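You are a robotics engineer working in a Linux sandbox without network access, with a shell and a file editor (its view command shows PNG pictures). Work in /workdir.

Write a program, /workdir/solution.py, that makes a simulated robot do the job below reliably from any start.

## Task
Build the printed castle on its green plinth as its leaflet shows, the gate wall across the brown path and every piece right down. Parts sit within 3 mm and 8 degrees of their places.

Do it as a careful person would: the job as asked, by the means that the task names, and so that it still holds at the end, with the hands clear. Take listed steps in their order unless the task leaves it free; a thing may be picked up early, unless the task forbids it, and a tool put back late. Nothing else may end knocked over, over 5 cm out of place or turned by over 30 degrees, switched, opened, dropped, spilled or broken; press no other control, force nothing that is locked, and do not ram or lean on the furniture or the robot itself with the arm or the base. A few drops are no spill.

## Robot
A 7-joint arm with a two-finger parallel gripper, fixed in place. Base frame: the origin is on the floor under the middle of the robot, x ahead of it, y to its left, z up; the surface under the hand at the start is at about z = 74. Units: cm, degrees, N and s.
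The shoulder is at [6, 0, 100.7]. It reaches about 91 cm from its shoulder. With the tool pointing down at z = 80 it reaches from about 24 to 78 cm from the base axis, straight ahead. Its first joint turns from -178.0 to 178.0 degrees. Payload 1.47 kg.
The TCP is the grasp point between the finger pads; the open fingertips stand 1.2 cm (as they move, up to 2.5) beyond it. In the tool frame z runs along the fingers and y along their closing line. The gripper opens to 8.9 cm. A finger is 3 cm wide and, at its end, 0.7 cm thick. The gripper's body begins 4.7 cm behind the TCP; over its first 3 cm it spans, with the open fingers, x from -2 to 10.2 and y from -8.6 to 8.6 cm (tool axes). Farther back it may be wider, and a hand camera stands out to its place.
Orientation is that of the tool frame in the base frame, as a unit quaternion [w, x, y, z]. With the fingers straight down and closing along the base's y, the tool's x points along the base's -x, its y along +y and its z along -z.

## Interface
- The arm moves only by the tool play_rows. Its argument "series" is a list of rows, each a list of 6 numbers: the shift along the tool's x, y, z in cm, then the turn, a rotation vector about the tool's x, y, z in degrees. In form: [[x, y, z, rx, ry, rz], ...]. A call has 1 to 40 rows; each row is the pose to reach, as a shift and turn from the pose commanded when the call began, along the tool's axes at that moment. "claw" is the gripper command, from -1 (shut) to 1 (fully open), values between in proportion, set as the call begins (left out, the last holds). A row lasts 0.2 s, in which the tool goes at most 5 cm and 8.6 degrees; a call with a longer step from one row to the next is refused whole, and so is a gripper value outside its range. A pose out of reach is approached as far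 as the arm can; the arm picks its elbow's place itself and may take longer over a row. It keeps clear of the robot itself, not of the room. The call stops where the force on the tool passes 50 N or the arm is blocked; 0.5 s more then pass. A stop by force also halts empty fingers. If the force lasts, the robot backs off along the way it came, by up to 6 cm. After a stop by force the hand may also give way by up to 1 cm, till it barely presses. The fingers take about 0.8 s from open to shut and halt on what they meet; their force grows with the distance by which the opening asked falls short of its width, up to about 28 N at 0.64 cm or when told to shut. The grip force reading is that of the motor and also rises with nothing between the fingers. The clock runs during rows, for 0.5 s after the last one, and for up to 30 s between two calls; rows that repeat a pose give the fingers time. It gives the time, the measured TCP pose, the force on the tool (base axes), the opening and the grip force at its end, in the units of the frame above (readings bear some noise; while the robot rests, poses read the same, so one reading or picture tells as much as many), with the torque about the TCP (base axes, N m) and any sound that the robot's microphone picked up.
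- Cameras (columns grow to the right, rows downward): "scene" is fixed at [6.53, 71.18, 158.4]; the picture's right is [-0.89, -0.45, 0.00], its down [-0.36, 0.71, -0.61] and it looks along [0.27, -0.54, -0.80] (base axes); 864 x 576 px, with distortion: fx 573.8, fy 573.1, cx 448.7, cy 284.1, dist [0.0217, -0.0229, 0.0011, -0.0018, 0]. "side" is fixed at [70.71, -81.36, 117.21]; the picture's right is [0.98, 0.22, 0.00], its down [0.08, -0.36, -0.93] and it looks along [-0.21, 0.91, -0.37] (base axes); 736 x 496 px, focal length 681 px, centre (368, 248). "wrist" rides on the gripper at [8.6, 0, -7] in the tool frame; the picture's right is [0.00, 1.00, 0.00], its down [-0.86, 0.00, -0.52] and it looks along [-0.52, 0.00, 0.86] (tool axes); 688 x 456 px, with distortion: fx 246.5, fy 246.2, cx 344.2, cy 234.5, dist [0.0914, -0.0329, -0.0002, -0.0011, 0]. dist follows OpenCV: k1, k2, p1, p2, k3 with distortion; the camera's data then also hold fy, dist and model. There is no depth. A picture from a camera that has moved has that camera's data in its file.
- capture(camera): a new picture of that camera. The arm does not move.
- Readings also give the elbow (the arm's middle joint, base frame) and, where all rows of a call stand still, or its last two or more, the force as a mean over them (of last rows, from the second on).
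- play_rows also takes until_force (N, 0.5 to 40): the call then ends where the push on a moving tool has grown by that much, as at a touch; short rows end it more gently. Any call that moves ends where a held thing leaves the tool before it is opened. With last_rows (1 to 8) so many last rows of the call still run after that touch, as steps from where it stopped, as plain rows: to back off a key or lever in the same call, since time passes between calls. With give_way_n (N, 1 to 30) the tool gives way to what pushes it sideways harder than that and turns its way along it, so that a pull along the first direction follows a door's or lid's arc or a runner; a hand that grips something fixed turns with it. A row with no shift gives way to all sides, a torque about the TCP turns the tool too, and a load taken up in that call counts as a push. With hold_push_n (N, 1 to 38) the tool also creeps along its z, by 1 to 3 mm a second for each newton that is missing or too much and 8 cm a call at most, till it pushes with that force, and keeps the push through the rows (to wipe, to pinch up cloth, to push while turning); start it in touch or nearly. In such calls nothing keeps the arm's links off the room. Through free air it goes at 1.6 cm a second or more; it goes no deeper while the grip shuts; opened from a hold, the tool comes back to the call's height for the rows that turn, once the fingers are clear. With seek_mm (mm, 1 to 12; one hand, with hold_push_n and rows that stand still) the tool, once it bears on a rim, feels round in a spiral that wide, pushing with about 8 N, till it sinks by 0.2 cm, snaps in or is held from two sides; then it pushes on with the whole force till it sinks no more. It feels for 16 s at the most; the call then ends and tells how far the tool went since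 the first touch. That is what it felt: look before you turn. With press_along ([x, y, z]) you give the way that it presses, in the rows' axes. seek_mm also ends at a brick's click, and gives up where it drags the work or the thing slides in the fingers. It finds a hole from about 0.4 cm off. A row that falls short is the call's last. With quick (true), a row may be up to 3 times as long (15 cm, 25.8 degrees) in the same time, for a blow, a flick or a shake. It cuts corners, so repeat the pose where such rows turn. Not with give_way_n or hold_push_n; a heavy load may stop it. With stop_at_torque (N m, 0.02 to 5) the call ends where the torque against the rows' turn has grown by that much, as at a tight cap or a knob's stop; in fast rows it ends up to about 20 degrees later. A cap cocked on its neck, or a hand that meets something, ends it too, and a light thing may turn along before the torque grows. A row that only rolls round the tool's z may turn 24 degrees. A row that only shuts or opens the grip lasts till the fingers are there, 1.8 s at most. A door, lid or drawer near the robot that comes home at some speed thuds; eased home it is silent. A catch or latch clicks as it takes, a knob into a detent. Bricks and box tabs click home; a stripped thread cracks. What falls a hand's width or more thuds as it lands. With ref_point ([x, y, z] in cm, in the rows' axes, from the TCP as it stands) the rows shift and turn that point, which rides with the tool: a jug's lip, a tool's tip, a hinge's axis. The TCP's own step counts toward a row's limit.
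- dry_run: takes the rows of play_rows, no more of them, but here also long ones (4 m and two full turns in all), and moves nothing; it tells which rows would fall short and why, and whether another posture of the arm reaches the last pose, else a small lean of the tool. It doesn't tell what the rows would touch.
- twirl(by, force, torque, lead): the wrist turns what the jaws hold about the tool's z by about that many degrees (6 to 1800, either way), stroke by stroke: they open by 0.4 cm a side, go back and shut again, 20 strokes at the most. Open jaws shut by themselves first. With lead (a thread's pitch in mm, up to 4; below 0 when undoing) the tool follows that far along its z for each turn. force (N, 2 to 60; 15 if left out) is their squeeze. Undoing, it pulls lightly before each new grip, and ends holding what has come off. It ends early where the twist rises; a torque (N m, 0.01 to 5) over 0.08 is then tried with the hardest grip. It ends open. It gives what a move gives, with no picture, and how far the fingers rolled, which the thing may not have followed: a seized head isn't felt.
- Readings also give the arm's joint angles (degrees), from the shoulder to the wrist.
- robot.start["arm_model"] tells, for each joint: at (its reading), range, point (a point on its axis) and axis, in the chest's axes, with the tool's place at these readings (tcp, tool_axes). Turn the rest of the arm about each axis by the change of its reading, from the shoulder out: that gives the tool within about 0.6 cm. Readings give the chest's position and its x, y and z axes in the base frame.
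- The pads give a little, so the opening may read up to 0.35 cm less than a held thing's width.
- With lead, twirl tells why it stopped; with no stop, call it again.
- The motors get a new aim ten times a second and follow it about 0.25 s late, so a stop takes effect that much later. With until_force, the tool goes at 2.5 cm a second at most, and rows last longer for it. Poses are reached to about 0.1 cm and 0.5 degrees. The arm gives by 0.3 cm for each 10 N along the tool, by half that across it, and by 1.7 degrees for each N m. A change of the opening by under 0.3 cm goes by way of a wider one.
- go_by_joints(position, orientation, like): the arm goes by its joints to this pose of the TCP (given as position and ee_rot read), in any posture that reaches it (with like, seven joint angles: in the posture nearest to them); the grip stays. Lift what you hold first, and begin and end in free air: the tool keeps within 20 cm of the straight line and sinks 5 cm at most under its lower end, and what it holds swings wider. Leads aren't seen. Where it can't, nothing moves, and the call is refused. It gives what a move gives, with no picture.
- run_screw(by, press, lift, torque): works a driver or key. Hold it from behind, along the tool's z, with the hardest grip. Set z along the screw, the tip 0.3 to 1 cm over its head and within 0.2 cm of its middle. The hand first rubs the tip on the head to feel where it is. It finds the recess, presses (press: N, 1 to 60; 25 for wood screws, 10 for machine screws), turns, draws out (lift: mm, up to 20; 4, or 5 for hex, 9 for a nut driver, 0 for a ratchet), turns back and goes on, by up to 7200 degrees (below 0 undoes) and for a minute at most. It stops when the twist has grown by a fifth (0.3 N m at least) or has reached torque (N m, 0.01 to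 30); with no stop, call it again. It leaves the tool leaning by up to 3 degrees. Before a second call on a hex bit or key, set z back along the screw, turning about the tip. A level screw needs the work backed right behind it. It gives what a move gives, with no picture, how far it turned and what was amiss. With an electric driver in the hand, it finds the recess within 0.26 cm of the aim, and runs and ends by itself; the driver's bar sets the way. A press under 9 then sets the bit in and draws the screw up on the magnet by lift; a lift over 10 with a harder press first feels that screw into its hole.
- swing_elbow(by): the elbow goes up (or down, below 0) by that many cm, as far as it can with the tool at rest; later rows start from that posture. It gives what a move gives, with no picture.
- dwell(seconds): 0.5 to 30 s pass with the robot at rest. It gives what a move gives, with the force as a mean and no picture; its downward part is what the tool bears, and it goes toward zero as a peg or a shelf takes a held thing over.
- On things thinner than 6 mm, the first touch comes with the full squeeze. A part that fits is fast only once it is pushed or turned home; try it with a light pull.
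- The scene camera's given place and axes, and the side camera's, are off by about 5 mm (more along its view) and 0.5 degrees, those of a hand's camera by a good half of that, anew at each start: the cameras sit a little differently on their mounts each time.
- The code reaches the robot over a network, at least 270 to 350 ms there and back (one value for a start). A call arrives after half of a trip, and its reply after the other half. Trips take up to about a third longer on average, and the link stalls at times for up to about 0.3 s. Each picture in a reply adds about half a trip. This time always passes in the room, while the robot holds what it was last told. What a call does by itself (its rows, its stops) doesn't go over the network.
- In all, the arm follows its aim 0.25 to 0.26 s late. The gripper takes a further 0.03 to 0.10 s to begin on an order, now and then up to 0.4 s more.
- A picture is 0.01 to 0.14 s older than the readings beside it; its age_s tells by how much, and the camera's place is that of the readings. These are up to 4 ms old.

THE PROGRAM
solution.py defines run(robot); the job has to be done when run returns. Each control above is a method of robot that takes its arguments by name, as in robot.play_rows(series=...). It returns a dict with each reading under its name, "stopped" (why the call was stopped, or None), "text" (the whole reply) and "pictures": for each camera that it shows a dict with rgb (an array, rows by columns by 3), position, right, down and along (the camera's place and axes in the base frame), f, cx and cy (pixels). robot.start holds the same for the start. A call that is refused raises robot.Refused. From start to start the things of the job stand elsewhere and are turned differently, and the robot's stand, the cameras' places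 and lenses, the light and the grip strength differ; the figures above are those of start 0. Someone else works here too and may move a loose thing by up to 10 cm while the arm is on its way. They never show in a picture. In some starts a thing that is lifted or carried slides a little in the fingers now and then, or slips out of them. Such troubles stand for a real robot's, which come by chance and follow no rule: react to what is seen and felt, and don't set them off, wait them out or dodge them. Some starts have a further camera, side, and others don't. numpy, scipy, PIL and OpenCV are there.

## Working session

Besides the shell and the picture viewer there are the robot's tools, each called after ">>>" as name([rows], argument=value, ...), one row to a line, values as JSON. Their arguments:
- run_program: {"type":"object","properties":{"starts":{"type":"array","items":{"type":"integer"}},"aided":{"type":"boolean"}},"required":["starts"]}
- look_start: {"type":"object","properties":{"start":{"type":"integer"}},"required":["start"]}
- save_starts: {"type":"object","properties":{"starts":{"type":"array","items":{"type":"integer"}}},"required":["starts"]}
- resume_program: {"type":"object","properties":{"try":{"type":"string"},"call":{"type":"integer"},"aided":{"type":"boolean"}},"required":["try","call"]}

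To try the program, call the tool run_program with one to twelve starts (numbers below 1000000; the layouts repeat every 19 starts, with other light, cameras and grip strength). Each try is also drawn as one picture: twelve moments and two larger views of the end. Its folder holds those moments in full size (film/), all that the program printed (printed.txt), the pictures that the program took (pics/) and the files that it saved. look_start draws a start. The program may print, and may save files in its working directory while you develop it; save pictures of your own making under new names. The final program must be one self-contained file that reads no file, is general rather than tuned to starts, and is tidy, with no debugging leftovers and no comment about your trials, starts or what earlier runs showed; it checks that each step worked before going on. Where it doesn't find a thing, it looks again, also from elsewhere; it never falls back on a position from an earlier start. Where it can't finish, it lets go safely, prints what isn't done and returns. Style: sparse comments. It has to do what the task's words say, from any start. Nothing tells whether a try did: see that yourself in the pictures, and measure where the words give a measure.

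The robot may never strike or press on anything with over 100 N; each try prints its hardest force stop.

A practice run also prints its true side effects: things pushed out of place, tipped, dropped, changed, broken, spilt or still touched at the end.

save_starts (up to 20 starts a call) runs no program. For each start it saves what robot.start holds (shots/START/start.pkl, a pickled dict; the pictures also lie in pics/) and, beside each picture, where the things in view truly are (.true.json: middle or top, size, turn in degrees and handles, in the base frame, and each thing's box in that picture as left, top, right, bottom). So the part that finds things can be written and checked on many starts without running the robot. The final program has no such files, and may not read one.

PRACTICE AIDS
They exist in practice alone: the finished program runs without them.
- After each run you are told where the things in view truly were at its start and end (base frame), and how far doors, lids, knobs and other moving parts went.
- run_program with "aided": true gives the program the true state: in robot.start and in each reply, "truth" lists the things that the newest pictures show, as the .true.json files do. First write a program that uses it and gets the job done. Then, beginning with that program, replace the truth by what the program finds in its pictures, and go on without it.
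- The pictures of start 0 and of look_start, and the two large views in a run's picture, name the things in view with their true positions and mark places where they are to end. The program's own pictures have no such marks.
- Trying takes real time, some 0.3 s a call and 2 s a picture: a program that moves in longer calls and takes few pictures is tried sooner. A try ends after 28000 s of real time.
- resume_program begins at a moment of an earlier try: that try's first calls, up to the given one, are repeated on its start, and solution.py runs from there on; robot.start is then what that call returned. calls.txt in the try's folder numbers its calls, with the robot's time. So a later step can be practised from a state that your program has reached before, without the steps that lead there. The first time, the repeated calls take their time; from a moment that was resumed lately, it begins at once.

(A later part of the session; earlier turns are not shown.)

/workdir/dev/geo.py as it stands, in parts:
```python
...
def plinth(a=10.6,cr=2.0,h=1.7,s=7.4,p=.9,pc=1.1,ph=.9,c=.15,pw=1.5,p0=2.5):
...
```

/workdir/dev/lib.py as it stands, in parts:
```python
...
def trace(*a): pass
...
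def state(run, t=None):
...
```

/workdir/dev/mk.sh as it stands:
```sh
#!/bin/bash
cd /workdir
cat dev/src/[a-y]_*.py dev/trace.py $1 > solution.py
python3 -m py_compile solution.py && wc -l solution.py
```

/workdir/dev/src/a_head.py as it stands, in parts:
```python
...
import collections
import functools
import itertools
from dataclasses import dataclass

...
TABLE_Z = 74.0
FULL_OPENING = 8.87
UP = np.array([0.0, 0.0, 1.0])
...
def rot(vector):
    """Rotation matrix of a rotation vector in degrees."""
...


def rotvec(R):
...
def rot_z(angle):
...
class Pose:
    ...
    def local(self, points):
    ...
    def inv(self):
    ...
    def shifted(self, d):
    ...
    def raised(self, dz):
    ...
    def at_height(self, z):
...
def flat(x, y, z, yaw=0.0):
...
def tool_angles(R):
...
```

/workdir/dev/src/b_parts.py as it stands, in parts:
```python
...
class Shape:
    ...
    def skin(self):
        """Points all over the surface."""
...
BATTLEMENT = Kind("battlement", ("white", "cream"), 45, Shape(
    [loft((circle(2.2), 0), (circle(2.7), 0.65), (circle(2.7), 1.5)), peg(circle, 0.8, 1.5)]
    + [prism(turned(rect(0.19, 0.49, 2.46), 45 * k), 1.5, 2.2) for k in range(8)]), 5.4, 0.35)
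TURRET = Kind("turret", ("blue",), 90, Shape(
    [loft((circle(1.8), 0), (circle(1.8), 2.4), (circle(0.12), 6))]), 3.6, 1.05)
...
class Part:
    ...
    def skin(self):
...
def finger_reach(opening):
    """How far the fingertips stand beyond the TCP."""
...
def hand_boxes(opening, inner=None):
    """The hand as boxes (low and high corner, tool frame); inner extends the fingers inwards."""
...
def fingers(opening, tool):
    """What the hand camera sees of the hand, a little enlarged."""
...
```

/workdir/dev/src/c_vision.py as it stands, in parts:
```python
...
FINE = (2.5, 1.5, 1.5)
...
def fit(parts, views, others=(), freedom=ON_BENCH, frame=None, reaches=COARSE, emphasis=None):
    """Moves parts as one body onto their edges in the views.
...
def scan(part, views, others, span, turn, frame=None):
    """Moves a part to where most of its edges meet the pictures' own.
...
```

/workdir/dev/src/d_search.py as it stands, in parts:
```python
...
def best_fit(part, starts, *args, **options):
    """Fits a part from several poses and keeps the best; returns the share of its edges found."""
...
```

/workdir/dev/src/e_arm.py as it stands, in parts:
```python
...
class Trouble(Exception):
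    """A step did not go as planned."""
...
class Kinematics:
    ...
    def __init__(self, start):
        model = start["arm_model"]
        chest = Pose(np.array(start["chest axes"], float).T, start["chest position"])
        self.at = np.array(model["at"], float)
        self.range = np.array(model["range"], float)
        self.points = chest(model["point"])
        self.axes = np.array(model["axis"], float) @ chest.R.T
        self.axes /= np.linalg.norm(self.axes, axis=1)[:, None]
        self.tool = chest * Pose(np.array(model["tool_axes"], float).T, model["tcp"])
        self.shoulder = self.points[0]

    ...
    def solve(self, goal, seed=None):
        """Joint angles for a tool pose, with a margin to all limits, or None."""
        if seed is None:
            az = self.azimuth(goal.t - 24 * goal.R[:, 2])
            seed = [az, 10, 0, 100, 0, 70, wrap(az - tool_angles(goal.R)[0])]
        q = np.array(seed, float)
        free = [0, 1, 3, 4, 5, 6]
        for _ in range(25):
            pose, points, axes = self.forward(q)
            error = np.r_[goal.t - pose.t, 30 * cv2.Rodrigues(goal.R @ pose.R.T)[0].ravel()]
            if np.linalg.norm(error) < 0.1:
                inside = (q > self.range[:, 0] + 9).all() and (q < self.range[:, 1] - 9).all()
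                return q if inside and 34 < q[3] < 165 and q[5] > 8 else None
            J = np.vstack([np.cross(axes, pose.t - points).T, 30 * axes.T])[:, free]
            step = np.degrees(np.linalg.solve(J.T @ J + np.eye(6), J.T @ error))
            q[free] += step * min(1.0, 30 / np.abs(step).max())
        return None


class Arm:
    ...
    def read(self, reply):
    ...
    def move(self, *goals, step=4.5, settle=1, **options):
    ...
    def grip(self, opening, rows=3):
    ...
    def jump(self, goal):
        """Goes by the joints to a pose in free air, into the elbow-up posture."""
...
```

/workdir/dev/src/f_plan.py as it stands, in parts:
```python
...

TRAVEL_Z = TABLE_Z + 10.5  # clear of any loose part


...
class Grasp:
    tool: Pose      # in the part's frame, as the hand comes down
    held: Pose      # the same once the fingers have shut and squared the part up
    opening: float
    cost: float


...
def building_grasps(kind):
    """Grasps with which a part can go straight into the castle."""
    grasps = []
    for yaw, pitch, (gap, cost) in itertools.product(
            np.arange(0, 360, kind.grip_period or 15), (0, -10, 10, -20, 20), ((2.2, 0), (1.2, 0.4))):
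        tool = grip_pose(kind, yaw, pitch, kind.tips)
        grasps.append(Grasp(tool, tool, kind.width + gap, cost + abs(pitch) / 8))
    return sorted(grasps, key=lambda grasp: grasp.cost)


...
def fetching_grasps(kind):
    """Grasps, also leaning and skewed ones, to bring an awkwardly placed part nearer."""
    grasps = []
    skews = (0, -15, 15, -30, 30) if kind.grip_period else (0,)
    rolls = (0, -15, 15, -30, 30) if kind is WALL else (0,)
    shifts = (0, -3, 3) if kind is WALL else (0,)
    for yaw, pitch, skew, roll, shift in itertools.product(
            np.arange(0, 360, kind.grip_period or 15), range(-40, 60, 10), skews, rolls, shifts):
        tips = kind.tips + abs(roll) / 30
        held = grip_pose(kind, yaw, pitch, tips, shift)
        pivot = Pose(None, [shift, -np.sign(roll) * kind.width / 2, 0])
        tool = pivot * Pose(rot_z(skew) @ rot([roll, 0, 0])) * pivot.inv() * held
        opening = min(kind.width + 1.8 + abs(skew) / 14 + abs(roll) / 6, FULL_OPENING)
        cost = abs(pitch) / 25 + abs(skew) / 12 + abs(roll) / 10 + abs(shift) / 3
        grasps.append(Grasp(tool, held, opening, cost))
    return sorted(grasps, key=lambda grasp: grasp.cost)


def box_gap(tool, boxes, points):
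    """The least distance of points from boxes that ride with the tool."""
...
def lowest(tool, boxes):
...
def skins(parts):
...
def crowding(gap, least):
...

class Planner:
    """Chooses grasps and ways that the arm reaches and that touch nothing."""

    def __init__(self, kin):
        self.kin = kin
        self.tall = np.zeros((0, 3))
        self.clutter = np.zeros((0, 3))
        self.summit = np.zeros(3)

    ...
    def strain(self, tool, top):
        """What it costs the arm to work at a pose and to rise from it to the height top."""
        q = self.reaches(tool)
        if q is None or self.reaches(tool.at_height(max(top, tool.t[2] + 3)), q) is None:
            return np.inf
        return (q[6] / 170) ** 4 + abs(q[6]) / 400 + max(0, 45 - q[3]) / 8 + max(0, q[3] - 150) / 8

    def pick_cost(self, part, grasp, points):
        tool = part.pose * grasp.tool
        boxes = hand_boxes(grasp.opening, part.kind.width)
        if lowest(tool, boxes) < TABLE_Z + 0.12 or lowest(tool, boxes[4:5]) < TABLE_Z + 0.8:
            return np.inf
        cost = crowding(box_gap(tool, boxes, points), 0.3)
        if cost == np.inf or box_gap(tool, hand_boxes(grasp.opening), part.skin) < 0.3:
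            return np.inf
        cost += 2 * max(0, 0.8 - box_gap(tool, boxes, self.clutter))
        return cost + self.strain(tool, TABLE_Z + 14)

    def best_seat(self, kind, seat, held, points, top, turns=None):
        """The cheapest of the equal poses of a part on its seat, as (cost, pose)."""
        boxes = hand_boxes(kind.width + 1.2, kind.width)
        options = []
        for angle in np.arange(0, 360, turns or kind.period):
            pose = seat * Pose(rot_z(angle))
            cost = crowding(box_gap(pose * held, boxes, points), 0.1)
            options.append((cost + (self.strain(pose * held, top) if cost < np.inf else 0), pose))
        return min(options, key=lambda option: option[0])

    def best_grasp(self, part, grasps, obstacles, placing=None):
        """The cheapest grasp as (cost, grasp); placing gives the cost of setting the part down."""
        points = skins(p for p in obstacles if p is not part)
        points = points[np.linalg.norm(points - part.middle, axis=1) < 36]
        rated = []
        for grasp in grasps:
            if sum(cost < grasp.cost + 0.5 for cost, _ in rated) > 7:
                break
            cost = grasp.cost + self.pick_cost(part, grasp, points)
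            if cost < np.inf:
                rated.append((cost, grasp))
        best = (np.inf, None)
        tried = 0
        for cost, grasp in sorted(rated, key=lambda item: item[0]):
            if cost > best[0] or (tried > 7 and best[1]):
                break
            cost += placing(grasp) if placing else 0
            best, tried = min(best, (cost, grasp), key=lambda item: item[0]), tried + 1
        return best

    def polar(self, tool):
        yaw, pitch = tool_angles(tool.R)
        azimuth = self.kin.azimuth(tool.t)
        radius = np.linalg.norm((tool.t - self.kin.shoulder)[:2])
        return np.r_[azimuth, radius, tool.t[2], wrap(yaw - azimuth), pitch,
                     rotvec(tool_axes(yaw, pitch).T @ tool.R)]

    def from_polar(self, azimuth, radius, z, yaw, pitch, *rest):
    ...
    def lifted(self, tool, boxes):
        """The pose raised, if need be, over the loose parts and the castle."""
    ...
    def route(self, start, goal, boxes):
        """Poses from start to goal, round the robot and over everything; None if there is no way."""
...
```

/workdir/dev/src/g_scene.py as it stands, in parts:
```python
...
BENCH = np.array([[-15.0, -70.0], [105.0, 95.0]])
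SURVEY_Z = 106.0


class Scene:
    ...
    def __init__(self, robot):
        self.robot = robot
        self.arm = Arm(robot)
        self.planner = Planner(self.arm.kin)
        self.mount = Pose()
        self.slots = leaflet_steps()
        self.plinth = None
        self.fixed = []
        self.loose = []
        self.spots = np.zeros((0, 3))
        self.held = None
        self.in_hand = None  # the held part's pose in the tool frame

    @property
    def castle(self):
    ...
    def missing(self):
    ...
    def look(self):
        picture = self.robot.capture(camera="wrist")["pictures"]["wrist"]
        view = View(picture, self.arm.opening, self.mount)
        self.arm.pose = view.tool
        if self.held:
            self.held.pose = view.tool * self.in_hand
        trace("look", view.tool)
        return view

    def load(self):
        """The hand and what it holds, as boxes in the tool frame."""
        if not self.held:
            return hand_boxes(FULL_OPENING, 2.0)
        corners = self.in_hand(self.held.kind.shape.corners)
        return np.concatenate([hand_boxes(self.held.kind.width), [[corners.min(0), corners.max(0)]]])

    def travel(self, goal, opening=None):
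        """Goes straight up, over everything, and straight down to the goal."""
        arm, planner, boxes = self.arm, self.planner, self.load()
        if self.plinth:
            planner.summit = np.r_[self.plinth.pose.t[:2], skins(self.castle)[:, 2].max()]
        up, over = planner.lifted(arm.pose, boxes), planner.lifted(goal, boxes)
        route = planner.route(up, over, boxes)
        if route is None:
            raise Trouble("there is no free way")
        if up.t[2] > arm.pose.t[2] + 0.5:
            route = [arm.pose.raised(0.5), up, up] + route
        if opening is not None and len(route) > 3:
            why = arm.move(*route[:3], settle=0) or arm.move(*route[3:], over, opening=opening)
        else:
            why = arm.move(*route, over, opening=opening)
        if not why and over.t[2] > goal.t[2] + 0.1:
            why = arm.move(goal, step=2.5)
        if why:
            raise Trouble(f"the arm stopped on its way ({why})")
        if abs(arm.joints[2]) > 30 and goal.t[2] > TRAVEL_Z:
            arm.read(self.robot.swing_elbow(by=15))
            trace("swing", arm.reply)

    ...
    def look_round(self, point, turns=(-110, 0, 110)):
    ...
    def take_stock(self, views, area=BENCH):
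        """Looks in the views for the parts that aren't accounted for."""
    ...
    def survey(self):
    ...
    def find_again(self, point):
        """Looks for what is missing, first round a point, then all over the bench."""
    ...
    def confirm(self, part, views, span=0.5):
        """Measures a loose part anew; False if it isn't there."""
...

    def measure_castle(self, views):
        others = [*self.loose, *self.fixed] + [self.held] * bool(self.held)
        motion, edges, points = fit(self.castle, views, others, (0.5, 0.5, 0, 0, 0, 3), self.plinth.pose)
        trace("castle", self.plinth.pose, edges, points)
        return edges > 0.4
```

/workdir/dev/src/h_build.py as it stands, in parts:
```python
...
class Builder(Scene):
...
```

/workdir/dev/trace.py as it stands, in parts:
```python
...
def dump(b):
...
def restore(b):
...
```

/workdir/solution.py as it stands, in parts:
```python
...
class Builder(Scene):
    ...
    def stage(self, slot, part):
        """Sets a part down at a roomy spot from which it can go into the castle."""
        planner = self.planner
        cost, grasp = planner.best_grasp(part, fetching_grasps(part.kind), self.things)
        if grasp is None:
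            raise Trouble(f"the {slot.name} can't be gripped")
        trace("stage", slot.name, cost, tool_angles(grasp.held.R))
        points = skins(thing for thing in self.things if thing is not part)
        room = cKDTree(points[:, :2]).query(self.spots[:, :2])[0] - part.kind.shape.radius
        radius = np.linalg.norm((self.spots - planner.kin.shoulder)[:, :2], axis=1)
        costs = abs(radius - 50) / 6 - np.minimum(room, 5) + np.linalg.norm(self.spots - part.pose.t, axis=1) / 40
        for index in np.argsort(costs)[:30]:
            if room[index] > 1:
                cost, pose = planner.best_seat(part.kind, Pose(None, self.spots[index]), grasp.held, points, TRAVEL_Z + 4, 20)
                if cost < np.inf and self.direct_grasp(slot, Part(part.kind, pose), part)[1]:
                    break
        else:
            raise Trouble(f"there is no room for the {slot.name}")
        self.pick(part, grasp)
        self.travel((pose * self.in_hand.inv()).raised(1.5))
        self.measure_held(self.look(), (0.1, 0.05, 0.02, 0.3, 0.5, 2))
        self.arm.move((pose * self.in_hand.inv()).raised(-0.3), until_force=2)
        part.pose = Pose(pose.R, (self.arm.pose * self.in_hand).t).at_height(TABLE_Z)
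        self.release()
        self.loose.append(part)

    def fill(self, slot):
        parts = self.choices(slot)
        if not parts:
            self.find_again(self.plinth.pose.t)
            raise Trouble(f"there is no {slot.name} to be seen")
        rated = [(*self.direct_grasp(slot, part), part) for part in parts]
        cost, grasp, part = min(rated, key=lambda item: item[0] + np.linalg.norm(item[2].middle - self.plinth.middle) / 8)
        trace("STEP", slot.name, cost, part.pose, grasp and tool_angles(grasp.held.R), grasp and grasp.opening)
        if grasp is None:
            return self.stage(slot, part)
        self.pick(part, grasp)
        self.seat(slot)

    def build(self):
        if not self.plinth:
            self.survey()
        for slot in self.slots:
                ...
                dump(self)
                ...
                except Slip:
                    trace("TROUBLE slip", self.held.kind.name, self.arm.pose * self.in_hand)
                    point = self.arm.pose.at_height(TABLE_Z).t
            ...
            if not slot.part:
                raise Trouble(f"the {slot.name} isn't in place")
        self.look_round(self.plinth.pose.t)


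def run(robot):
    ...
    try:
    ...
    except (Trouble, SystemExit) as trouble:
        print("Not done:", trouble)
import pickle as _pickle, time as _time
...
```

```bash
cd /workdir; cat > dev/e5.py <<'EOF'

def run(robot):
    b = Builder(robot); arm = b.arm; at = b.planner.from_polar
    arm.move(arm.pose.at_height(108))
    arm.jump(at(0, 42, 108, 0, 0))
    arm.move(at(0, 36, 96, 0, 0))
    def dry(poses):
        back = arm.pose.inv()
        rows = [[float(v) for v in (*(back * p).t, *rotvec((back * p).R))] for p in poses]
        return robot.dry_run(series=rows)["text"]
    for z in (80, 88, 96):
        for yaw, pitch in ((0, 0), (90, 0), (150, 0), (0, 10)):
            rs = np.arange(32, 13, -1.)
            t = dry([at(0, r, z, yaw, pitch) for r in rs])
            print(z, yaw, pitch, t[:230].replace("\n", " "))
    for r in (28, 26, 24, 22, 20):
        why = arm.move(at(0, r, 90, 0, 0)); print(r, why, arm.joints, arm.reply["elbow"], (arm.pose.t - at(0, r, 90, 0, 0).t).round(2))
    for z in (80, 88, 96):
        for pitch in (0, 10, 20):
            rs = np.arange(64, 92, 1.)
            t = dry([at(0, r, z, 0, pitch) for r in rs])
            print(z, pitch, t[:120].replace("\n", " "))
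EOF
dev/mk.sh dev/e5.py
```

```text
1558 solution.py
```

>>> run_program(starts=[3], aided=true)

```text
start 3: the program ran to its end; ended at 23 s after 29 calls; force stops 0; side effects: none; picture: runs/010_start3/film.png
truly, at the start (base frame, cm): castle plinth middle [40.0, 5.2, 75.3], turned -93.0 degrees; round tower middle [23.1, -0.4, 77.9], turned 149.0 degrees; tower battlement middle [28.8, 23.6, 75.2], turned -103.0 degrees; pointed turret middle [23.7, 16.3, 77.0], turned 153.0 degrees; round tower middle [35.1, 52.9, 77.9], turned -46.0 degrees; tower battlement middle [62.1, 35.7, 75.2], turned -112.0 degrees; pointed turret middle [23.4, 50.3, 77.0], turned -129.0 degrees; round tower middle [48.9, 37.5, 77.9], turned -59.0 degrees; tower battlement middle [31.4, 42.4, 75.2], turned 75.0 degrees; pointed turret middle [59.3, 43.8, 77.0], turned -172.0 degrees; round tower middle [42.2, 22.2, 77.9], turned 100.0 degrees; tower battlement middle [44.1, 45.9, 75.2], turned -134.0 degrees; pointed turret middle [33.6, 31.2, 77.0], turned 21.0 degrees; plain wall middle [33.4, -16.6, 76.6], turned -70.0 degrees; plain wall middle [40.4, -14.4, 76.6], turned -83.0 degrees; plain wall middle [55.0, -16.4, 76.6], turned -132.0 degrees
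truly, at the end (base frame, cm): castle plinth middle [40.0, 5.2, 75.3], turned -93.0 degrees; round tower middle [23.1, -0.4, 77.9], turned 149.0 degrees; tower battlement middle [28.8, 23.6, 75.2], turned -103.0 degrees; pointed turret middle [23.7, 16.3, 77.0], turned 153.0 degrees; round tower middle [35.1, 52.9, 77.9], turned -46.0 degrees; tower battlement middle [62.1, 35.7, 75.2], turned -112.0 degrees; pointed turret middle [23.4, 50.3, 77.0], turned -129.0 degrees; round tower middle [48.9, 37.5, 77.9], turned -59.0 degrees; tower battlement middle [31.4, 42.4, 75.2], turned 75.0 degrees; pointed turret middle [59.3, 43.8, 77.0], turned -172.0 degrees; round tower middle [42.2, 22.2, 77.9], turned 100.0 degrees; tower battlement middle [44.1, 45.9, 75.2], turned -134.0 degrees; pointed turret middle [33.6, 31.2, 77.0], turned 21.0 degrees; plain wall middle [33.4, -16.6, 76.6], turned -70.0 degrees; plain wall middle [40.4, -14.4, 76.6], turned -83.0 degrees; plain wall middle [55.0, -16.4, 76.6], turned -132.0 degrees
ase 
88 150 0 would fall short: row 19 (row 19: the arm would meet the robot's body; short by 0.5 cm and 0.0 degrees; no clear posture reaches the last pose from here; it does with the tool turned by [-13.0, 7.0, 0.0] degrees about the base axe
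88 0 10 would fall short: row 18, 19 (row 18: joint 2, 4 at its end (1 is at the shoulder); short by 0.6 cm and 0.0 degrees; another posture of the arm reaches the last pose)
96 0 0 every row is in reach
96 90 0 would fall short: row 18, 19 (row 18: the arm would meet the robot's body; short by 0.7 cm and 0.0 degrees; no clear posture reaches the last pose from here; it does with the tool turned by [0.0, 15.0, 0.0] degrees about the base 
96 150 0 every row is in reach
96 0 10 every row is in reach
28 None [-1.000e-01 -3.420e+01  1.000e-01  1.594e+02  1.000e-01  5.460e+01
 -1.000e-01] [-6.17, -0.14, 127.77] [ 0.03  0.03 -0.2 ]
26 None [-2.000e-01 -3.910e+01  3.000e-01  1.618e+02 -1.000e-01  5.770e+01
  1.000e-01] [-8.45, 0.28, 126.92] [ 0.03 -0.08 -0.01]
24 None [-1.000e-01 -4.580e+01  2.000e-01  1.655e+02  2.000e-01  6.010e+01
  4.000e-01] [-11.66, 0.19, 124.79] [-0.07  0.02  0.01]
22 None [  0.  -51.1  -0.2 167.8   0.   63.5  -0.5] [-13.57, -0.22, 123.25] [ 0.08 -0.04  0.03]
20 None [-1.00e-01 -5.88e+01  1.00e-01  1.71e+02  1.00e-01  6.75e+01  0.00e+00] [-16.37, 0.34, 120.41] [ 0.04 -0.03 -0.03]
80 0 would fall short: row 10, 11, 12, 13, 14, 15, 16, 17, 18, 19, 20, 21, 22, 23, 24, 25, 26, 27, 28 (row 10: the arm is str
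80 10 would fall short: row 14, 15, 16, 17, 18, 19, 20, 21, 22, 23, 24, 25, 26, 27, 28 (row 14: the arm is stretched; short by
80 20 would fall short: row 18, 19, 20, 21, 22, 23, 24, 25, 26, 27, 28 (row 18: the arm is stretched; short by 0.4 cm and 0.0 
88 0 would fall short: row 9, 10, 11, 12, 13, 14, 15, 16, 17, 18, 19, 20, 21, 22, 23, 24, 25, 26, 27, 28 (row 9: the arm is s
88 10 would fall short: row 14, 15, 16, 17, 18, 19, 20, 21, 22, 23, 24, 25, 26, 27, 28 (row 14: the arm is stretched; short by
88 20 would fall short: row 18, 19, 20, 21, 22, 23, 24, 25, 26, 27, 28 (row 18: the arm is stretched; short by 1.0 cm and 0.0 
96 0 would fall short: row 7, 8, 9, 10, 11, 12, 13, 14, 15, 16, 17, 18, 19, 20, 21, 22, 23, 24, 25, 26, 27, 28 (row 7: the ar
96 10 would fall short: row 12, 13, 14, 15, 16, 17, 18, 19, 20, 21, 22, 23, 24, 25, 26, 27, 28 (row 12: the arm is stretched; 
96 20 would fall short: row 16, 17, 18, 19, 20, 21, 22, 23, 24, 25, 26, 27, 28 (row 16: the arm is stretched; short by 0.4 cm
```

```bash
cd /workdir; head -6 runs/010_start3/printed.txt | cut -c1-170; sed -i 's/34 < q\[3\] < 165 and/34 < q[3] and/' dev/src/e_arm.py; cat > /tmp/t12.py <<'EOF'
exec(open('/workdir/dev/lib.py').read())
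b=state('009_start3'); pn=b.planner
for z in (80,88,96):
  for p in (0,10,20):
    print(z,p,[(r, pn.kin.solve(pn.from_polar(0,r,z,0,p))[3].round()) for r in (16,18,20,22,24,26,28,68,69,70,71,72,73,74,75,76,77,78,79,80,81,82) if pn.kin.solve(pn.from_polar(0,r,z,0,p)) is not None])
EOF
OMP_NUM_THREADS=1 python3 /tmp/t12.py | sed 's/np.float64//g'
```

```text
80 0 0 would fall short: row 17, 18, 19 (row 17: joint 4 at its end (1 is at the shoulder); short by 0.6 cm and 0.0 degrees; another posture of the arm reaches the last p
80 90 0 would fall short: row 17, 18, 19 (row 17: joint 4 at its end (1 is at the shoulder); short by 0.7 cm and 0.0 degrees; no clear posture reaches the last pose from 
80 150 0 would fall short: row 17, 18, 19 (row 17: joint 4 at its end (1 is at the shoulder); short by 0.6 cm and 0.0 degrees; no clear posture reaches the last pose from
80 0 10 would fall short: row 12, 13, 14, 15, 16, 17, 18, 19 (row 12: joint 4 at its end (1 is at the shoulder); short by 1.1 cm and 0.0 degrees; no clear posture reaches
88 0 0 every row is in reach
88 90 0 would fall short: row 18, 19 (row 18: the arm would meet the robot's body; short by 0.6 cm and 0.0 degrees; no clear posture reaches the last pose from here; it d
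80 0 [(26, (170.0)), (28, (167.0)), (68, (65.0)), (69, (60.0)), (70, (54.0)), (71, (47.0)), (72, (37.0))]
80 10 [(68, (83.0)), (69, (79.0)), (70, (75.0)), (71, (71.0)), (72, (67.0)), (73, (62.0)), (74, (56.0)), (75, (49.0)), (76, (40.0))]
80 20 [(68, (96.0)), (69, (92.0)), (70, (89.0)), (71, (86.0)), (72, (83.0)), (73, (79.0)), (74, (75.0)), (75, (70.0)), (76, (66.0)), (77, (61.0)), (78, (55.0)), (79, (48.0)), (80, (38.0))]
88 0 [(22, (171.0)), (24, (168.0)), (26, (164.0)), (28, (161.0)), (68, (60.0)), (69, (54.0)), (70, (46.0)), (71, (36.0))]
88 10 [(28, (170.0)), (68, (80.0)), (69, (76.0)), (70, (72.0)), (71, (67.0)), (72, (62.0)), (73, (57.0)), (74, (50.0)), (75, (42.0))]
88 20 [(68, (94.0)), (69, (91.0)), (70, (87.0)), (71, (84.0)), (72, (80.0)), (73, (77.0)), (74, (73.0)), (75, (68.0)), (76, (63.0)), (77, (58.0)), (78, (51.0)), (79, (43.0))]
96 0 [(16, (165.0)), (18, (163.0)), (20, (161.0)), (22, (159.0)), (24, (157.0)), (26, (154.0)), (28, (152.0)), (68, (47.0)), (69, (35.0))]
96 10 [(16, (171.0)), (18, (170.0)), (20, (168.0)), (22, (167.0)), (24, (164.0)), (26, (162.0)), (28, (160.0)), (68, (72.0)), (69, (67.0)), (70, (63.0)), (71, (58.0)), (72, (51.0)), (73, (43.0))]
96 20 [(26, (170.0)), (28, (168.0)), (68, (88.0)), (69, (85.0)), (70, (82.0)), (71, (78.0)), (72, (74.0)), (73, (70.0)), (74, (65.0)), (75, (60.0)), (76, (55.0)), (77, (48.0)), (78, (37.0))]
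```

```bash
cd /workdir; python3 - <<'EOF'
p='dev/src/a_head.py'; s=open(p).read()
s=s.replace("import functools\n","import functools\nimport heapq\n")
open(p,'w').write(s)

p='dev/src/e_arm.py'; s=open(p).read()
s=s.replace('''                inside = (q > self.range[:, 0] + 9).all() and (q < self.range[:, 1] - 9).all()
                return q if inside and 34 < q[3] and q[5] > 8 else None
''','''                return q if ((q > self.range[:, 0]) & (q < self.range[:, 1])).all() else None
''')
s=s.replace('''        self.range = np.array(model["range"], float)
''','''        self.range = np.array(model["range"], float) + [9, -9]
        self.range[3] = 34, self.range[3, 1] + 4  # neither stretched nor folded right up
        self.range[5, 0] = 8  # the wrist never straightens
''')
open(p,'w').write(s)

p='dev/src/f_plan.py'; s=open(p).read()
s=s.replace("max(0, q[3] - 150) / 8","max(0, q[3] - 160) / 8")
i=s.index('    def best_grasp('); j=s.index('    def polar(')
s=s[:i]+s[j:]
s=s.replace('''class Planner:''','''def cheapest(items, *stages):
    """Yields feasible items, cheap ones first; each stage adds a cost and runs only when needed."""
    heap = [(cost + 0.3 * len(stages), n, 0, item) for n, (cost, item) in enumerate(items)]
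    heapq.heapify(heap)
    while heap:
        cost, n, stage, item = heapq.heappop(heap)
        if stage == len(stages):
            trace("cheapest", cost)
            yield item
        else:
            cost += stages[stage](*item) - 0.3
            if cost < np.inf:
                heapq.heappush(heap, (cost, n, stage + 1, item))


class Planner:''')
s=s.replace('''    held: Pose      # the same once the fingers have shut and squared the part up
''','''    held: Pose      # the same once the fingers have shut and squared the part up
    width: float
''')
s=s.replace("Grasp(tool, tool, kind.width + gap,","Grasp(tool, tool, kind.width, kind.width + gap,")
s=s.replace("Grasp(tool, held, opening, cost)","Grasp(tool, held, kind.width, opening, cost)")
s=s.replace("    return sorted(grasps, key=lambda grasp: grasp.cost)\n","    return grasps\n")
s=s.replace("boxes = hand_boxes(grasp.opening, part.kind.width)","boxes = hand_boxes(grasp.opening, grasp.width)")
i=s.index('    def best_seat('); j=s.index('    def polar(')
s=s[:i]+'''    def place_cost(self, tool, width, points):
        boxes = hand_boxes(min(width + RELEASE, FULL_OPENING), width)
        cost = crowding(box_gap(tool, boxes, points), 0.1)
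        return cost if cost == np.inf else cost + self.strain(tool, max(tool.t[2] + 8, TABLE_Z + 16))

'''+s[j:]
s=s.replace("TRAVEL_Z = TABLE_Z + 10.5  # clear of any loose part\n","TRAVEL_Z = TABLE_Z + 10.0  # clear of any loose part\nRELEASE = 1.2  # how far the fingers open to let go\n")
open(p,'w').write(s)

p='dev/src/g_scene.py'; s=open(p).read()
s=s.replace('''        self.in_hand = None  # the held part's pose in the tool frame
''','''        self.in_hand = None  # the held part's pose in the tool frame
        self.in_sight = None  # the same as its edges alone give it
''')
s=s.replace("hand_boxes(self.held.kind.width), [[","hand_boxes(self.arm.opening), [[")
s=s.replace('''        if opening is not None and len(route) > 3:
            why = arm.move(*route[:3], settle=0) or arm.move(*route[3:], over, opening=opening)
        else:
            why = arm.move(*route, over, opening=opening)
''','''        if self.held:
            why = arm.move(*route, over, step=CARRY_STEP)
        elif len(route) > 3:
            why = arm.move(*route[:3], settle=0) or arm.move(*route[3:], over, opening=opening)
        else:
            why = arm.move(*route, over, opening=opening)
''')
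s=s.replace("SURVEY_Z = 106.0\n","SURVEY_Z = 106.0\nCARRY_STEP = 2.2  # cm a row with a part in the hand\n")
i=s.index('    def measure_castle(')
s=s[:i]+'''    def measure_castle(self, views):
        others = [*self.loose, *self.fixed] + [self.held] * bool(self.held)
        motion, edges, points = fit(self.castle, views, others, (0.5, 0.5, 0, 0, 0, 3), self.plinth.pose)
        trace("castle", self.plinth.pose, edges, points)
        return edges > 0.4

    def sight_held(self, view, start):
        """The held part's pose in the tool frame, searched for round start."""
        pads = view.tool * Pose(rot([90, 0, 0]), UP * (finger_reach(self.arm.opening) - 1.2))
        probe = Part(self.held.kind, view.tool * start)
        scan(probe, [view], [], 1.2, 16, pads)
        spin = 0 if probe.kind is TURRET else 3
        edges = best_fit(probe, [view.tool * start, probe.pose], [view], [], (0.5, 0.5, 0.1, 1, spin, 5), pads)
        moved = view.tool.inv() * probe.pose * start.inv()
        trace("held", probe.kind.name, edges, (view.tool.inv() * probe.pose).t - start.t, rotvec(moved.R), "SLID" * int(np.linalg.norm(moved.t) > 0.2))
        return view.tool.inv() * probe.pose

    def measure_held(self, view):
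        """Follows the held part if it has slid in the fingers."""
        seen = self.sight_held(view, self.in_sight)
        self.in_hand = seen * self.in_sight.inv() * self.in_hand
        self.in_sight = seen
        self.held.pose = view.tool * self.in_hand


'''
open(p,'w').write(s)
EOF
cat > dev/src/h_build.py <<'EOF'
# ---------------------------------------------------------------- building

class Builder(Scene):
    def points_near(self, point, apart=None):
        points = skins(thing for thing in self.things if thing is not apart)
        return points[np.linalg.norm(points - point, axis=1) < 36]

    def seating(self, slot, held, points):
        """The cheapest of a part's equal poses in its slot, as (cost, pose in the plinth's frame)."""
        places = [slot.pose * Pose(rot_z(angle)) for angle in np.arange(0, 360, slot.kind.period)]
        return min(((self.planner.place_cost(self.plinth.pose * place * held, slot.kind.width, points), place)
                    for place in places), key=lambda option: option[0])

    def direct_grasp(self, slot, parts, apart=None):
        """The best part and grasp with which to fill a slot at one go, or None."""
        near = {part: self.points_near(part.middle, apart or part) for part in parts}
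        at_seat = {part: self.points_near(self.plinth.pose(slot.pose.t), apart or part) for part in parts}
        items = [(grasp.cost + np.linalg.norm(part.middle - self.plinth.middle) / 8, (part, grasp))
                 for part in parts for grasp in building_grasps(slot.kind)]
        return next(cheapest(items, lambda part, grasp: self.planner.pick_cost(part, grasp, near[part]),
                             lambda part, grasp: self.seating(slot, grasp.held, at_seat[part])[0]), None)

    def choices(self, slot):
        return [part for part in self.loose if part.kind is slot.kind and (part.door > 0.18) == slot.gate]

    def pick(self, part, grasp):
        arm, name = self.arm, part.kind.name
        tool = part.pose * grasp.tool
        clear = part.skin[:, 2].max() + 2.5 - lowest(tool, hand_boxes(grasp.opening, grasp.width))
        self.travel(tool.raised(clear), grasp.opening)
        if not self.confirm(part, [self.look()]):
            self.loose.remove(part)
            self.find_again(part.pose.t)
            raise Trouble(f"the {name} wasn't where it had been")
        tool = part.pose * grasp.tool
        if np.linalg.norm((tool.t - arm.pose.t)[:2]) > 0.3:
            arm.move(tool.raised(clear))
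        if arm.move(tool, until_force=5):
            raise Trouble(f"the hand met something on its way down to the {name}")
        if not self.confirm(part, [self.look()]):
            raise Trouble(f"the {name} isn't between the fingers")
        trace("miss", (part.pose * grasp.tool).local(arm.pose.t))
        before = arm.pose.inv() * part.pose
        arm.grip(0.0)
        if not grasp.width - 0.6 < arm.opening < grasp.width + 0.4:
            arm.grip(grasp.opening)
            raise Trouble(f"the fingers didn't get hold of the {name}")
        self.loose.remove(part)
        self.held = part
        self.in_hand = grasp.held.inv().shifted((before.t - grasp.tool.inv().t) * [1, 0, 1])
        view = self.look()
        frame = Pose(rot_z(tool_angles(view.tool.R)[0]), part.middle)
        spin = 0 if part.kind is TURRET else 3
        motion, edges, _ = fit([part], [view], [], (0.2, 0.05, 0.02, 0.3, 0.3, spin), frame, (3, 3) + FINE)
        trace("gripped", edges, (view.tool.inv() * part.pose).t - self.in_hand.t, rotvec(motion.R))
        self.in_hand = view.tool.inv() * part.pose
        self.in_sight = self.sight_held(view, self.in_hand)

    def release(self):
        self.arm.grip(min(self.arm.opening + RELEASE, FULL_OPENING))
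        self.held = None

    def seat(self, slot):
        arm, part, kind = self.arm, self.held, slot.kind
        _, place = self.seating(slot, self.in_hand.inv(), self.points_near(self.plinth.pose(slot.pose.t)))

        def goal():
            return self.plinth.pose * place * self.in_hand.inv()

        def measure(views):
            self.measure_held(views[-1])
            self.measure_castle(views)
            error = (self.plinth.pose * place).inv() * part.pose
            trace("error", error.t, rotvec(error.R))
            return error

        self.planner.summit = np.r_[self.plinth.pose.t[:2], skins(self.castle)[:, 2].max()]
        self.travel(self.planner.lifted(goal().raised(kind.depth + 2.5), self.load()))
        above = self.look()
        measure([above])
        for attempt in range(3):
            for _ in range(4):
                arm.move(goal().raised(kind.depth + 0.4), step=CARRY_STEP)
                error = measure([above, self.look()])
                if np.hypot(*error.t[:2]) < 0.08 and np.linalg.norm(rotvec(error.R)) < 1.0:
                    break
            for force in (4, 8, 12):
                arm.move(goal().raised(-0.1 - 0.03 * force), until_force=force)
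                trace("push", force, arm.pose.t - goal().t, arm.force)
                if arm.pose.t[2] - goal().t[2] < 0.12:
                    break
            error = measure([above, self.look()])
            trace("seated", slot.name, error.t, rotvec(error.R), force)
            if error.t[2] < 0.25:
                break
        else:
            raise SystemExit("stuck")
        self.release()
        part.pose = self.plinth.pose * place
        slot.part = part

    def set_downs(self, part, grasp, rest):
        """Poses at roomy spots at which the hand can set a part down in a resting pose."""
        planner = self.planner
        points = skins(thing for thing in self.things if thing is not part)
        room = cKDTree(points[:, :2]).query(self.spots[:, :2])[0] - part.kind.shape.radius
        radius = np.linalg.norm((self.spots - planner.kin.shoulder)[:, :2], axis=1)
        costs = abs(radius - 50) / 6 - np.minimum(room, 5) + np.linalg.norm(self.spots - part.pose.t, axis=1) / 30
        costs[room < 1] = np.inf
        items = []
        while len(items) < 200 and costs.min() < np.inf:
            spot = self.spots[costs.argmin()]
            items += [(costs.min(), (flat(*spot, yaw) * rest,)) for yaw in range(0, 360, 20)]
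            costs[np.linalg.norm(self.spots - spot, axis=1) < 5] = np.inf
        return cheapest(items, lambda pose: planner.place_cost(pose * grasp.held, grasp.width, points))

    def put_down(self, pose):
        part = self.held
        self.travel((pose * self.in_hand.inv()).raised(1.5))
        self.measure_held(self.look())
        self.arm.move((pose * self.in_hand.inv()).raised(-0.3), until_force=2)
        part.pose = Pose(pose.R, (self.arm.pose * self.in_hand).t).at_height(pose.t[2])
        self.release()
        self.loose.append(part)

    def fetch(self, slot, parts):
        """Moves one of the parts to a spot from which it can go into the castle."""
        near = {part: self.points_near(part.middle, part) for part in parts}
        items = [(grasp.cost, (part, grasp)) for part in parts for grasp in fetching_grasps(part.kind)]
        picks = cheapest(items, lambda part, grasp: self.planner.pick_cost(part, grasp, near[part]))
        for part, grasp in itertools.islice(picks, 6):
            for pose, in itertools.islice(self.set_downs(part, grasp, Pose()), 12):
                if self.direct_grasp(slot, [Part(part.kind, pose)], part):
                    trace("stage", slot.name, tool_angles(grasp.held.R), pose)
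                    self.pick(part, grasp)
                    return self.put_down(pose)
        raise Trouble(f"the {slot.name} can't be gripped")

    def fill(self, slot):
        parts = self.choices(slot)
        if not parts:
            self.find_again(self.plinth.pose.t)
            raise Trouble(f"there is no {slot.name} to be seen")
        plan = self.direct_grasp(slot, parts)
        if not plan:
            return self.fetch(slot, parts)
        trace("STEP", slot.name, plan[0].pose, tool_angles(plan[1].held.R), plan[1].opening)
        self.pick(*plan)
        self.seat(slot)

    def build(self):
        if not self.plinth:
            self.survey()
        for slot in self.slots:
            for _ in range(0 if slot.part else 5):
                dump(self)
                try:
                    self.fill(slot)
                except Slip:
                    trace("TROUBLE slip", self.held.kind.name, self.arm.pose * self.in_hand)
                    point = self.arm.pose.at_height(TABLE_Z).t
                    self.held = None
                    self.look()
                    views = self.look_round(point)
                    self.take_stock(views, point[:2] + np.array([[-18], [18]]))
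                    if self.missing():
                        dump(self)
                        raise SystemExit("dropped")
                except Trouble as trouble:
                    trace("TROUBLE", trouble)
                    if self.held:
                        raise
                if slot.part:
                    break
            if not slot.part:
                raise Trouble(f"the {slot.name} isn't in place")
        dump(self)
        self.look_round(self.plinth.pose.t)


def run(robot):
    builder = Builder(robot)
    restore(builder)
    try:
        builder.build()
    except (Trouble, SystemExit) as trouble:
        print("Not done:", trouble)
EOF
cat > /tmp/t8.py <<'EOF'
exec(open('/workdir/dev/lib.py').read())
for s in map(int,sys.argv[1:]):
    f=sorted(glob.glob(f'/workdir/runs/009_start{s}/state_*.pkl'))[0]
    b=state(f'009_start{s}',int(f[-8:-4])); o=[]; t=time.time()
    def pick(part,grasp): b.loose.remove(part); b.held=part; b.g=grasp
    def put_down(pose): b.held.pose=pose; b.loose.append(b.held); o.append('F%s p%.0f'%(b.held.kind.name[:4],tool_angles(b.g.held.R)[1])); b.held=None
    def seat(slot):
        b.held.pose=b.plinth.pose*slot.pose; slot.part=b.held; b.held=None
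        if abs(tool_angles(b.g.held.R)[1])>1: o.append('%s p%.0f'%(slot.name[:4],tool_angles(b.g.held.R)[1]))
    b.pick,b.put_down,b.seat=pick,put_down,seat
    for slot in b.slots:
        for _ in range(2):
            if not slot.part:
                try: b.fill(slot)
                except Trouble as e: o.append(str(e))
    print(s,'%.0fs'%(time.time()-t),' | '.join(o))
EOF
dev/mk.sh; OMP_NUM_THREADS=1 python3 /tmp/t8.py 0 2 3 4 & OMP_NUM_THREADS=1 python3 /tmp/t8.py 5 6 7 8; wait
```

```text
1554 solution.py
5 16s wall p-20 | gate p-20 | Fbatt p30 | Froof p40
6 14s towe p20 | turr p20 | Fstor p30
7 17s Ftowe p30 | wall p20 | Fkeep p40 | batt p20 | turr p10 | stor p10
8 16s towe p20 | Fkeep p50
0 19s keep p10 | turr p-10 | stor p20 | Froof p30
2 19s wall p10 | Fkeep p40 | turr p-10 | Fturr p30 | Fstor p50 | Froof p40
3 21s towe p-20 | Fwall p0
4 21s towe p20 | Fwall p40 | keep p20 | the battlement can't be gripped | the battlement can't be gripped | turr p10 | stor p20
```

```bash
cd /workdir; ls dev/src; cat > /tmp/t13.py <<'EOF'
exec(open('/workdir/dev/lib.py').read())
s=4
f=sorted(glob.glob(f'/workdir/runs/009_start{s}/state_*.pkl'))[0]
b=state(f'009_start{s}',int(f[-8:-4])); pn=b.planner
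for slot in b.slots[:9]:
    p=b.choices(slot)[0]; b.loose.remove(p); p.pose=b.plinth.pose*slot.pose; slot.part=p
for p in b.choices(b.slots[9]):
    near=b.points_near(p.middle,p)
    c=[(pn.pick_cost(p,g,near),g) for g in building_grasps(BATTLEMENT)]
    d=[(pn.pick_cost(p,g,near),g) for g in fetching_grasps(BATTLEMENT)]
    print(p.pose.t,pn.polar(p.pose)[:2],sum(x<np.inf for x,_ in c),sum(x<np.inf for x,_ in d))
for slot in b.slots[9:13]:
    pts=b.points_near(b.plinth.pose(slot.pose.t))
    print((b.plinth.pose*slot.pose).t,[ (round(tool_angles(g.held.R)[1]), round(b.seating(slot,g.held,pts)[0],1)) for g in building_grasps(BATTLEMENT)[:10:2]])
EOF
OMP_NUM_THREADS=1 python3 /tmp/t13.py
```

```text
a_head.py
b_parts.py
c_vision.py
d_search.py
e_arm.py
f_plan.py
g_scene.py
h_build.py
[37.   29.57 74.  ] [43.67 42.86] 200 159
[41.1  44.05 74.  ] [51.47 56.34] 216 180
[51.47 53.71 74.  ] [49.76 70.39] 140 119
[67.88 43.14 74.  ] [34.9  75.44] 10 5
[70.37 25.76 82.6 ] [(0, np.float64(2.0)), (-10, np.float64(2.0)), (10, np.float64(1.7)), (-20, np.float64(1.9)), (20, np.float64(1.6))]
[59.77 36.37 82.6 ] [(0, np.float64(2.0)), (-10, np.float64(1.7)), (10, np.float64(1.7)), (-20, np.float64(1.7)), (20, np.float64(1.6))]
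[49.16 25.77 82.6 ] [(0, np.float64(2.0)), (-10, np.float64(1.7)), (10, np.float64(1.7)), (-20, np.float64(1.6)), (20, np.float64(1.6))]
[59.76 15.16 82.6 ] [(0, np.float64(2.0)), (-10, np.float64(1.7)), (10, np.float64(1.7)), (-20, np.float64(1.6)), (20, np.float64(1.6))]
```

```bash
cd /workdir; python3 - <<'EOF'
p='dev/src/f_plan.py'; s=open(p).read()
s=s.replace('''    """Yields feasible items, cheap ones first; each stage adds a cost and runs only when needed."""''','''    """Yields (cost, *item), cheap ones first; each stage adds a cost and runs only when needed."""''')
s=s.replace('''            trace("cheapest", cost)
            yield item
''','''            yield cost, *item
''')
open(p,'w').write(s)
p='dev/src/h_build.py'; s=open(p).read()
s=s.replace('''    def points_near(self, point, apart=None):
        points = skins(thing for thing in self.things if thing is not apart)
''','''    def points_near(self, point, apart=None, things=None):
        points = skins(thing for thing in things or self.things if thing is not apart)
''')
i=s.index('    def fetch('); j=s.index('    def fill(')
s=s[:i]+'''    def fetching(self, parts, things=None):
        near = {part: self.points_near(part.middle, part, things) for part in parts}
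        items = [(grasp.cost, (part, grasp)) for part in parts for grasp in fetching_grasps(part.kind)]
        return cheapest(items, lambda part, grasp: self.planner.pick_cost(part, grasp, near[part]))

    def fetch(self, slot, parts):
        """Moves one of the parts to a spot from which it can go into the castle."""
        for _, part, grasp in itertools.islice(self.fetching(parts), 6):
            for _, pose in itertools.islice(self.set_downs(part, grasp, Pose()), 12):
                if self.direct_grasp(slot, [Part(part.kind, pose)], part):
                    trace("stage", slot.name, tool_angles(grasp.held.R), pose)
                    self.pick(part, grasp)
                    return self.put_down(pose)
        raise Trouble(f"the {slot.name} can't be gripped")

    def hemmed_in(self):
        """A loose part that the growing castle would put out of reach, with its slot, or None."""
        for part in self.loose:
            if np.linalg.norm(part.middle - self.plinth.middle) < 32:
                index = max(n for n, slot in enumerate(self.slots) if slot.kind is part.kind)
                coming = [Part(slot.kind, self.plinth.pose * slot.pose) for slot in self.slots[:index]]
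                now, later = (next(self.fetching([part], [self.plinth, *self.fixed, *more]), [np.inf])[0]
                              for more in (self.castle, coming))
                if later > max(now + 2, 4.5):
                    return self.slots[index], [part]
        return None

'''+s[j:]
s=s.replace('''        plan = self.direct_grasp(slot, parts)
        if not plan:
            return self.fetch(slot, parts)
        trace("STEP", slot.name, plan[0].pose, tool_angles(plan[1].held.R), plan[1].opening)
        self.pick(*plan)
''','''        if slot is self.slots[0] and (awkward := self.hemmed_in()):
            return self.fetch(*awkward)
        plan = self.direct_grasp(slot, parts)
        if not plan:
            return self.fetch(slot, parts)
        cost, part, grasp = plan
        trace("STEP", slot.name, cost, part.pose, tool_angles(grasp.held.R), grasp.opening)
        self.pick(part, grasp)
''')
open(p,'w').write(s)
EOF
sed -i 's/for _ in range(2):/for _ in range(4):/' /tmp/t8.py
dev/mk.sh; OMP_NUM_THREADS=1 python3 /tmp/t8.py 0 2 3 4 & OMP_NUM_THREADS=1 python3 /tmp/t8.py 5 6 7 8; wait
```

```text
1570 solution.py
5 18s wall p-20 | gate p-20 | Fbatt p30 | Froof p40
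6 14s towe p20 | turr p20 | Fstor p30
7 16s Ftowe p30 | wall p20 | Fkeep p40 | batt p20 | turr p10 | stor p10
8 16s towe p20 | Fkeep p50
0 20s keep p10 | turr p-10 | stor p20 | Froof p30
2 20s wall p10 | Fkeep p40 | turr p-10 | Fturr p30 | Fstor p50 | Froof p40
3 22s towe p-20 | Fwall p0
4 22s Fbatt p10 | towe p20 | Fwall p40 | keep p20 | turr p10 | stor p20
```

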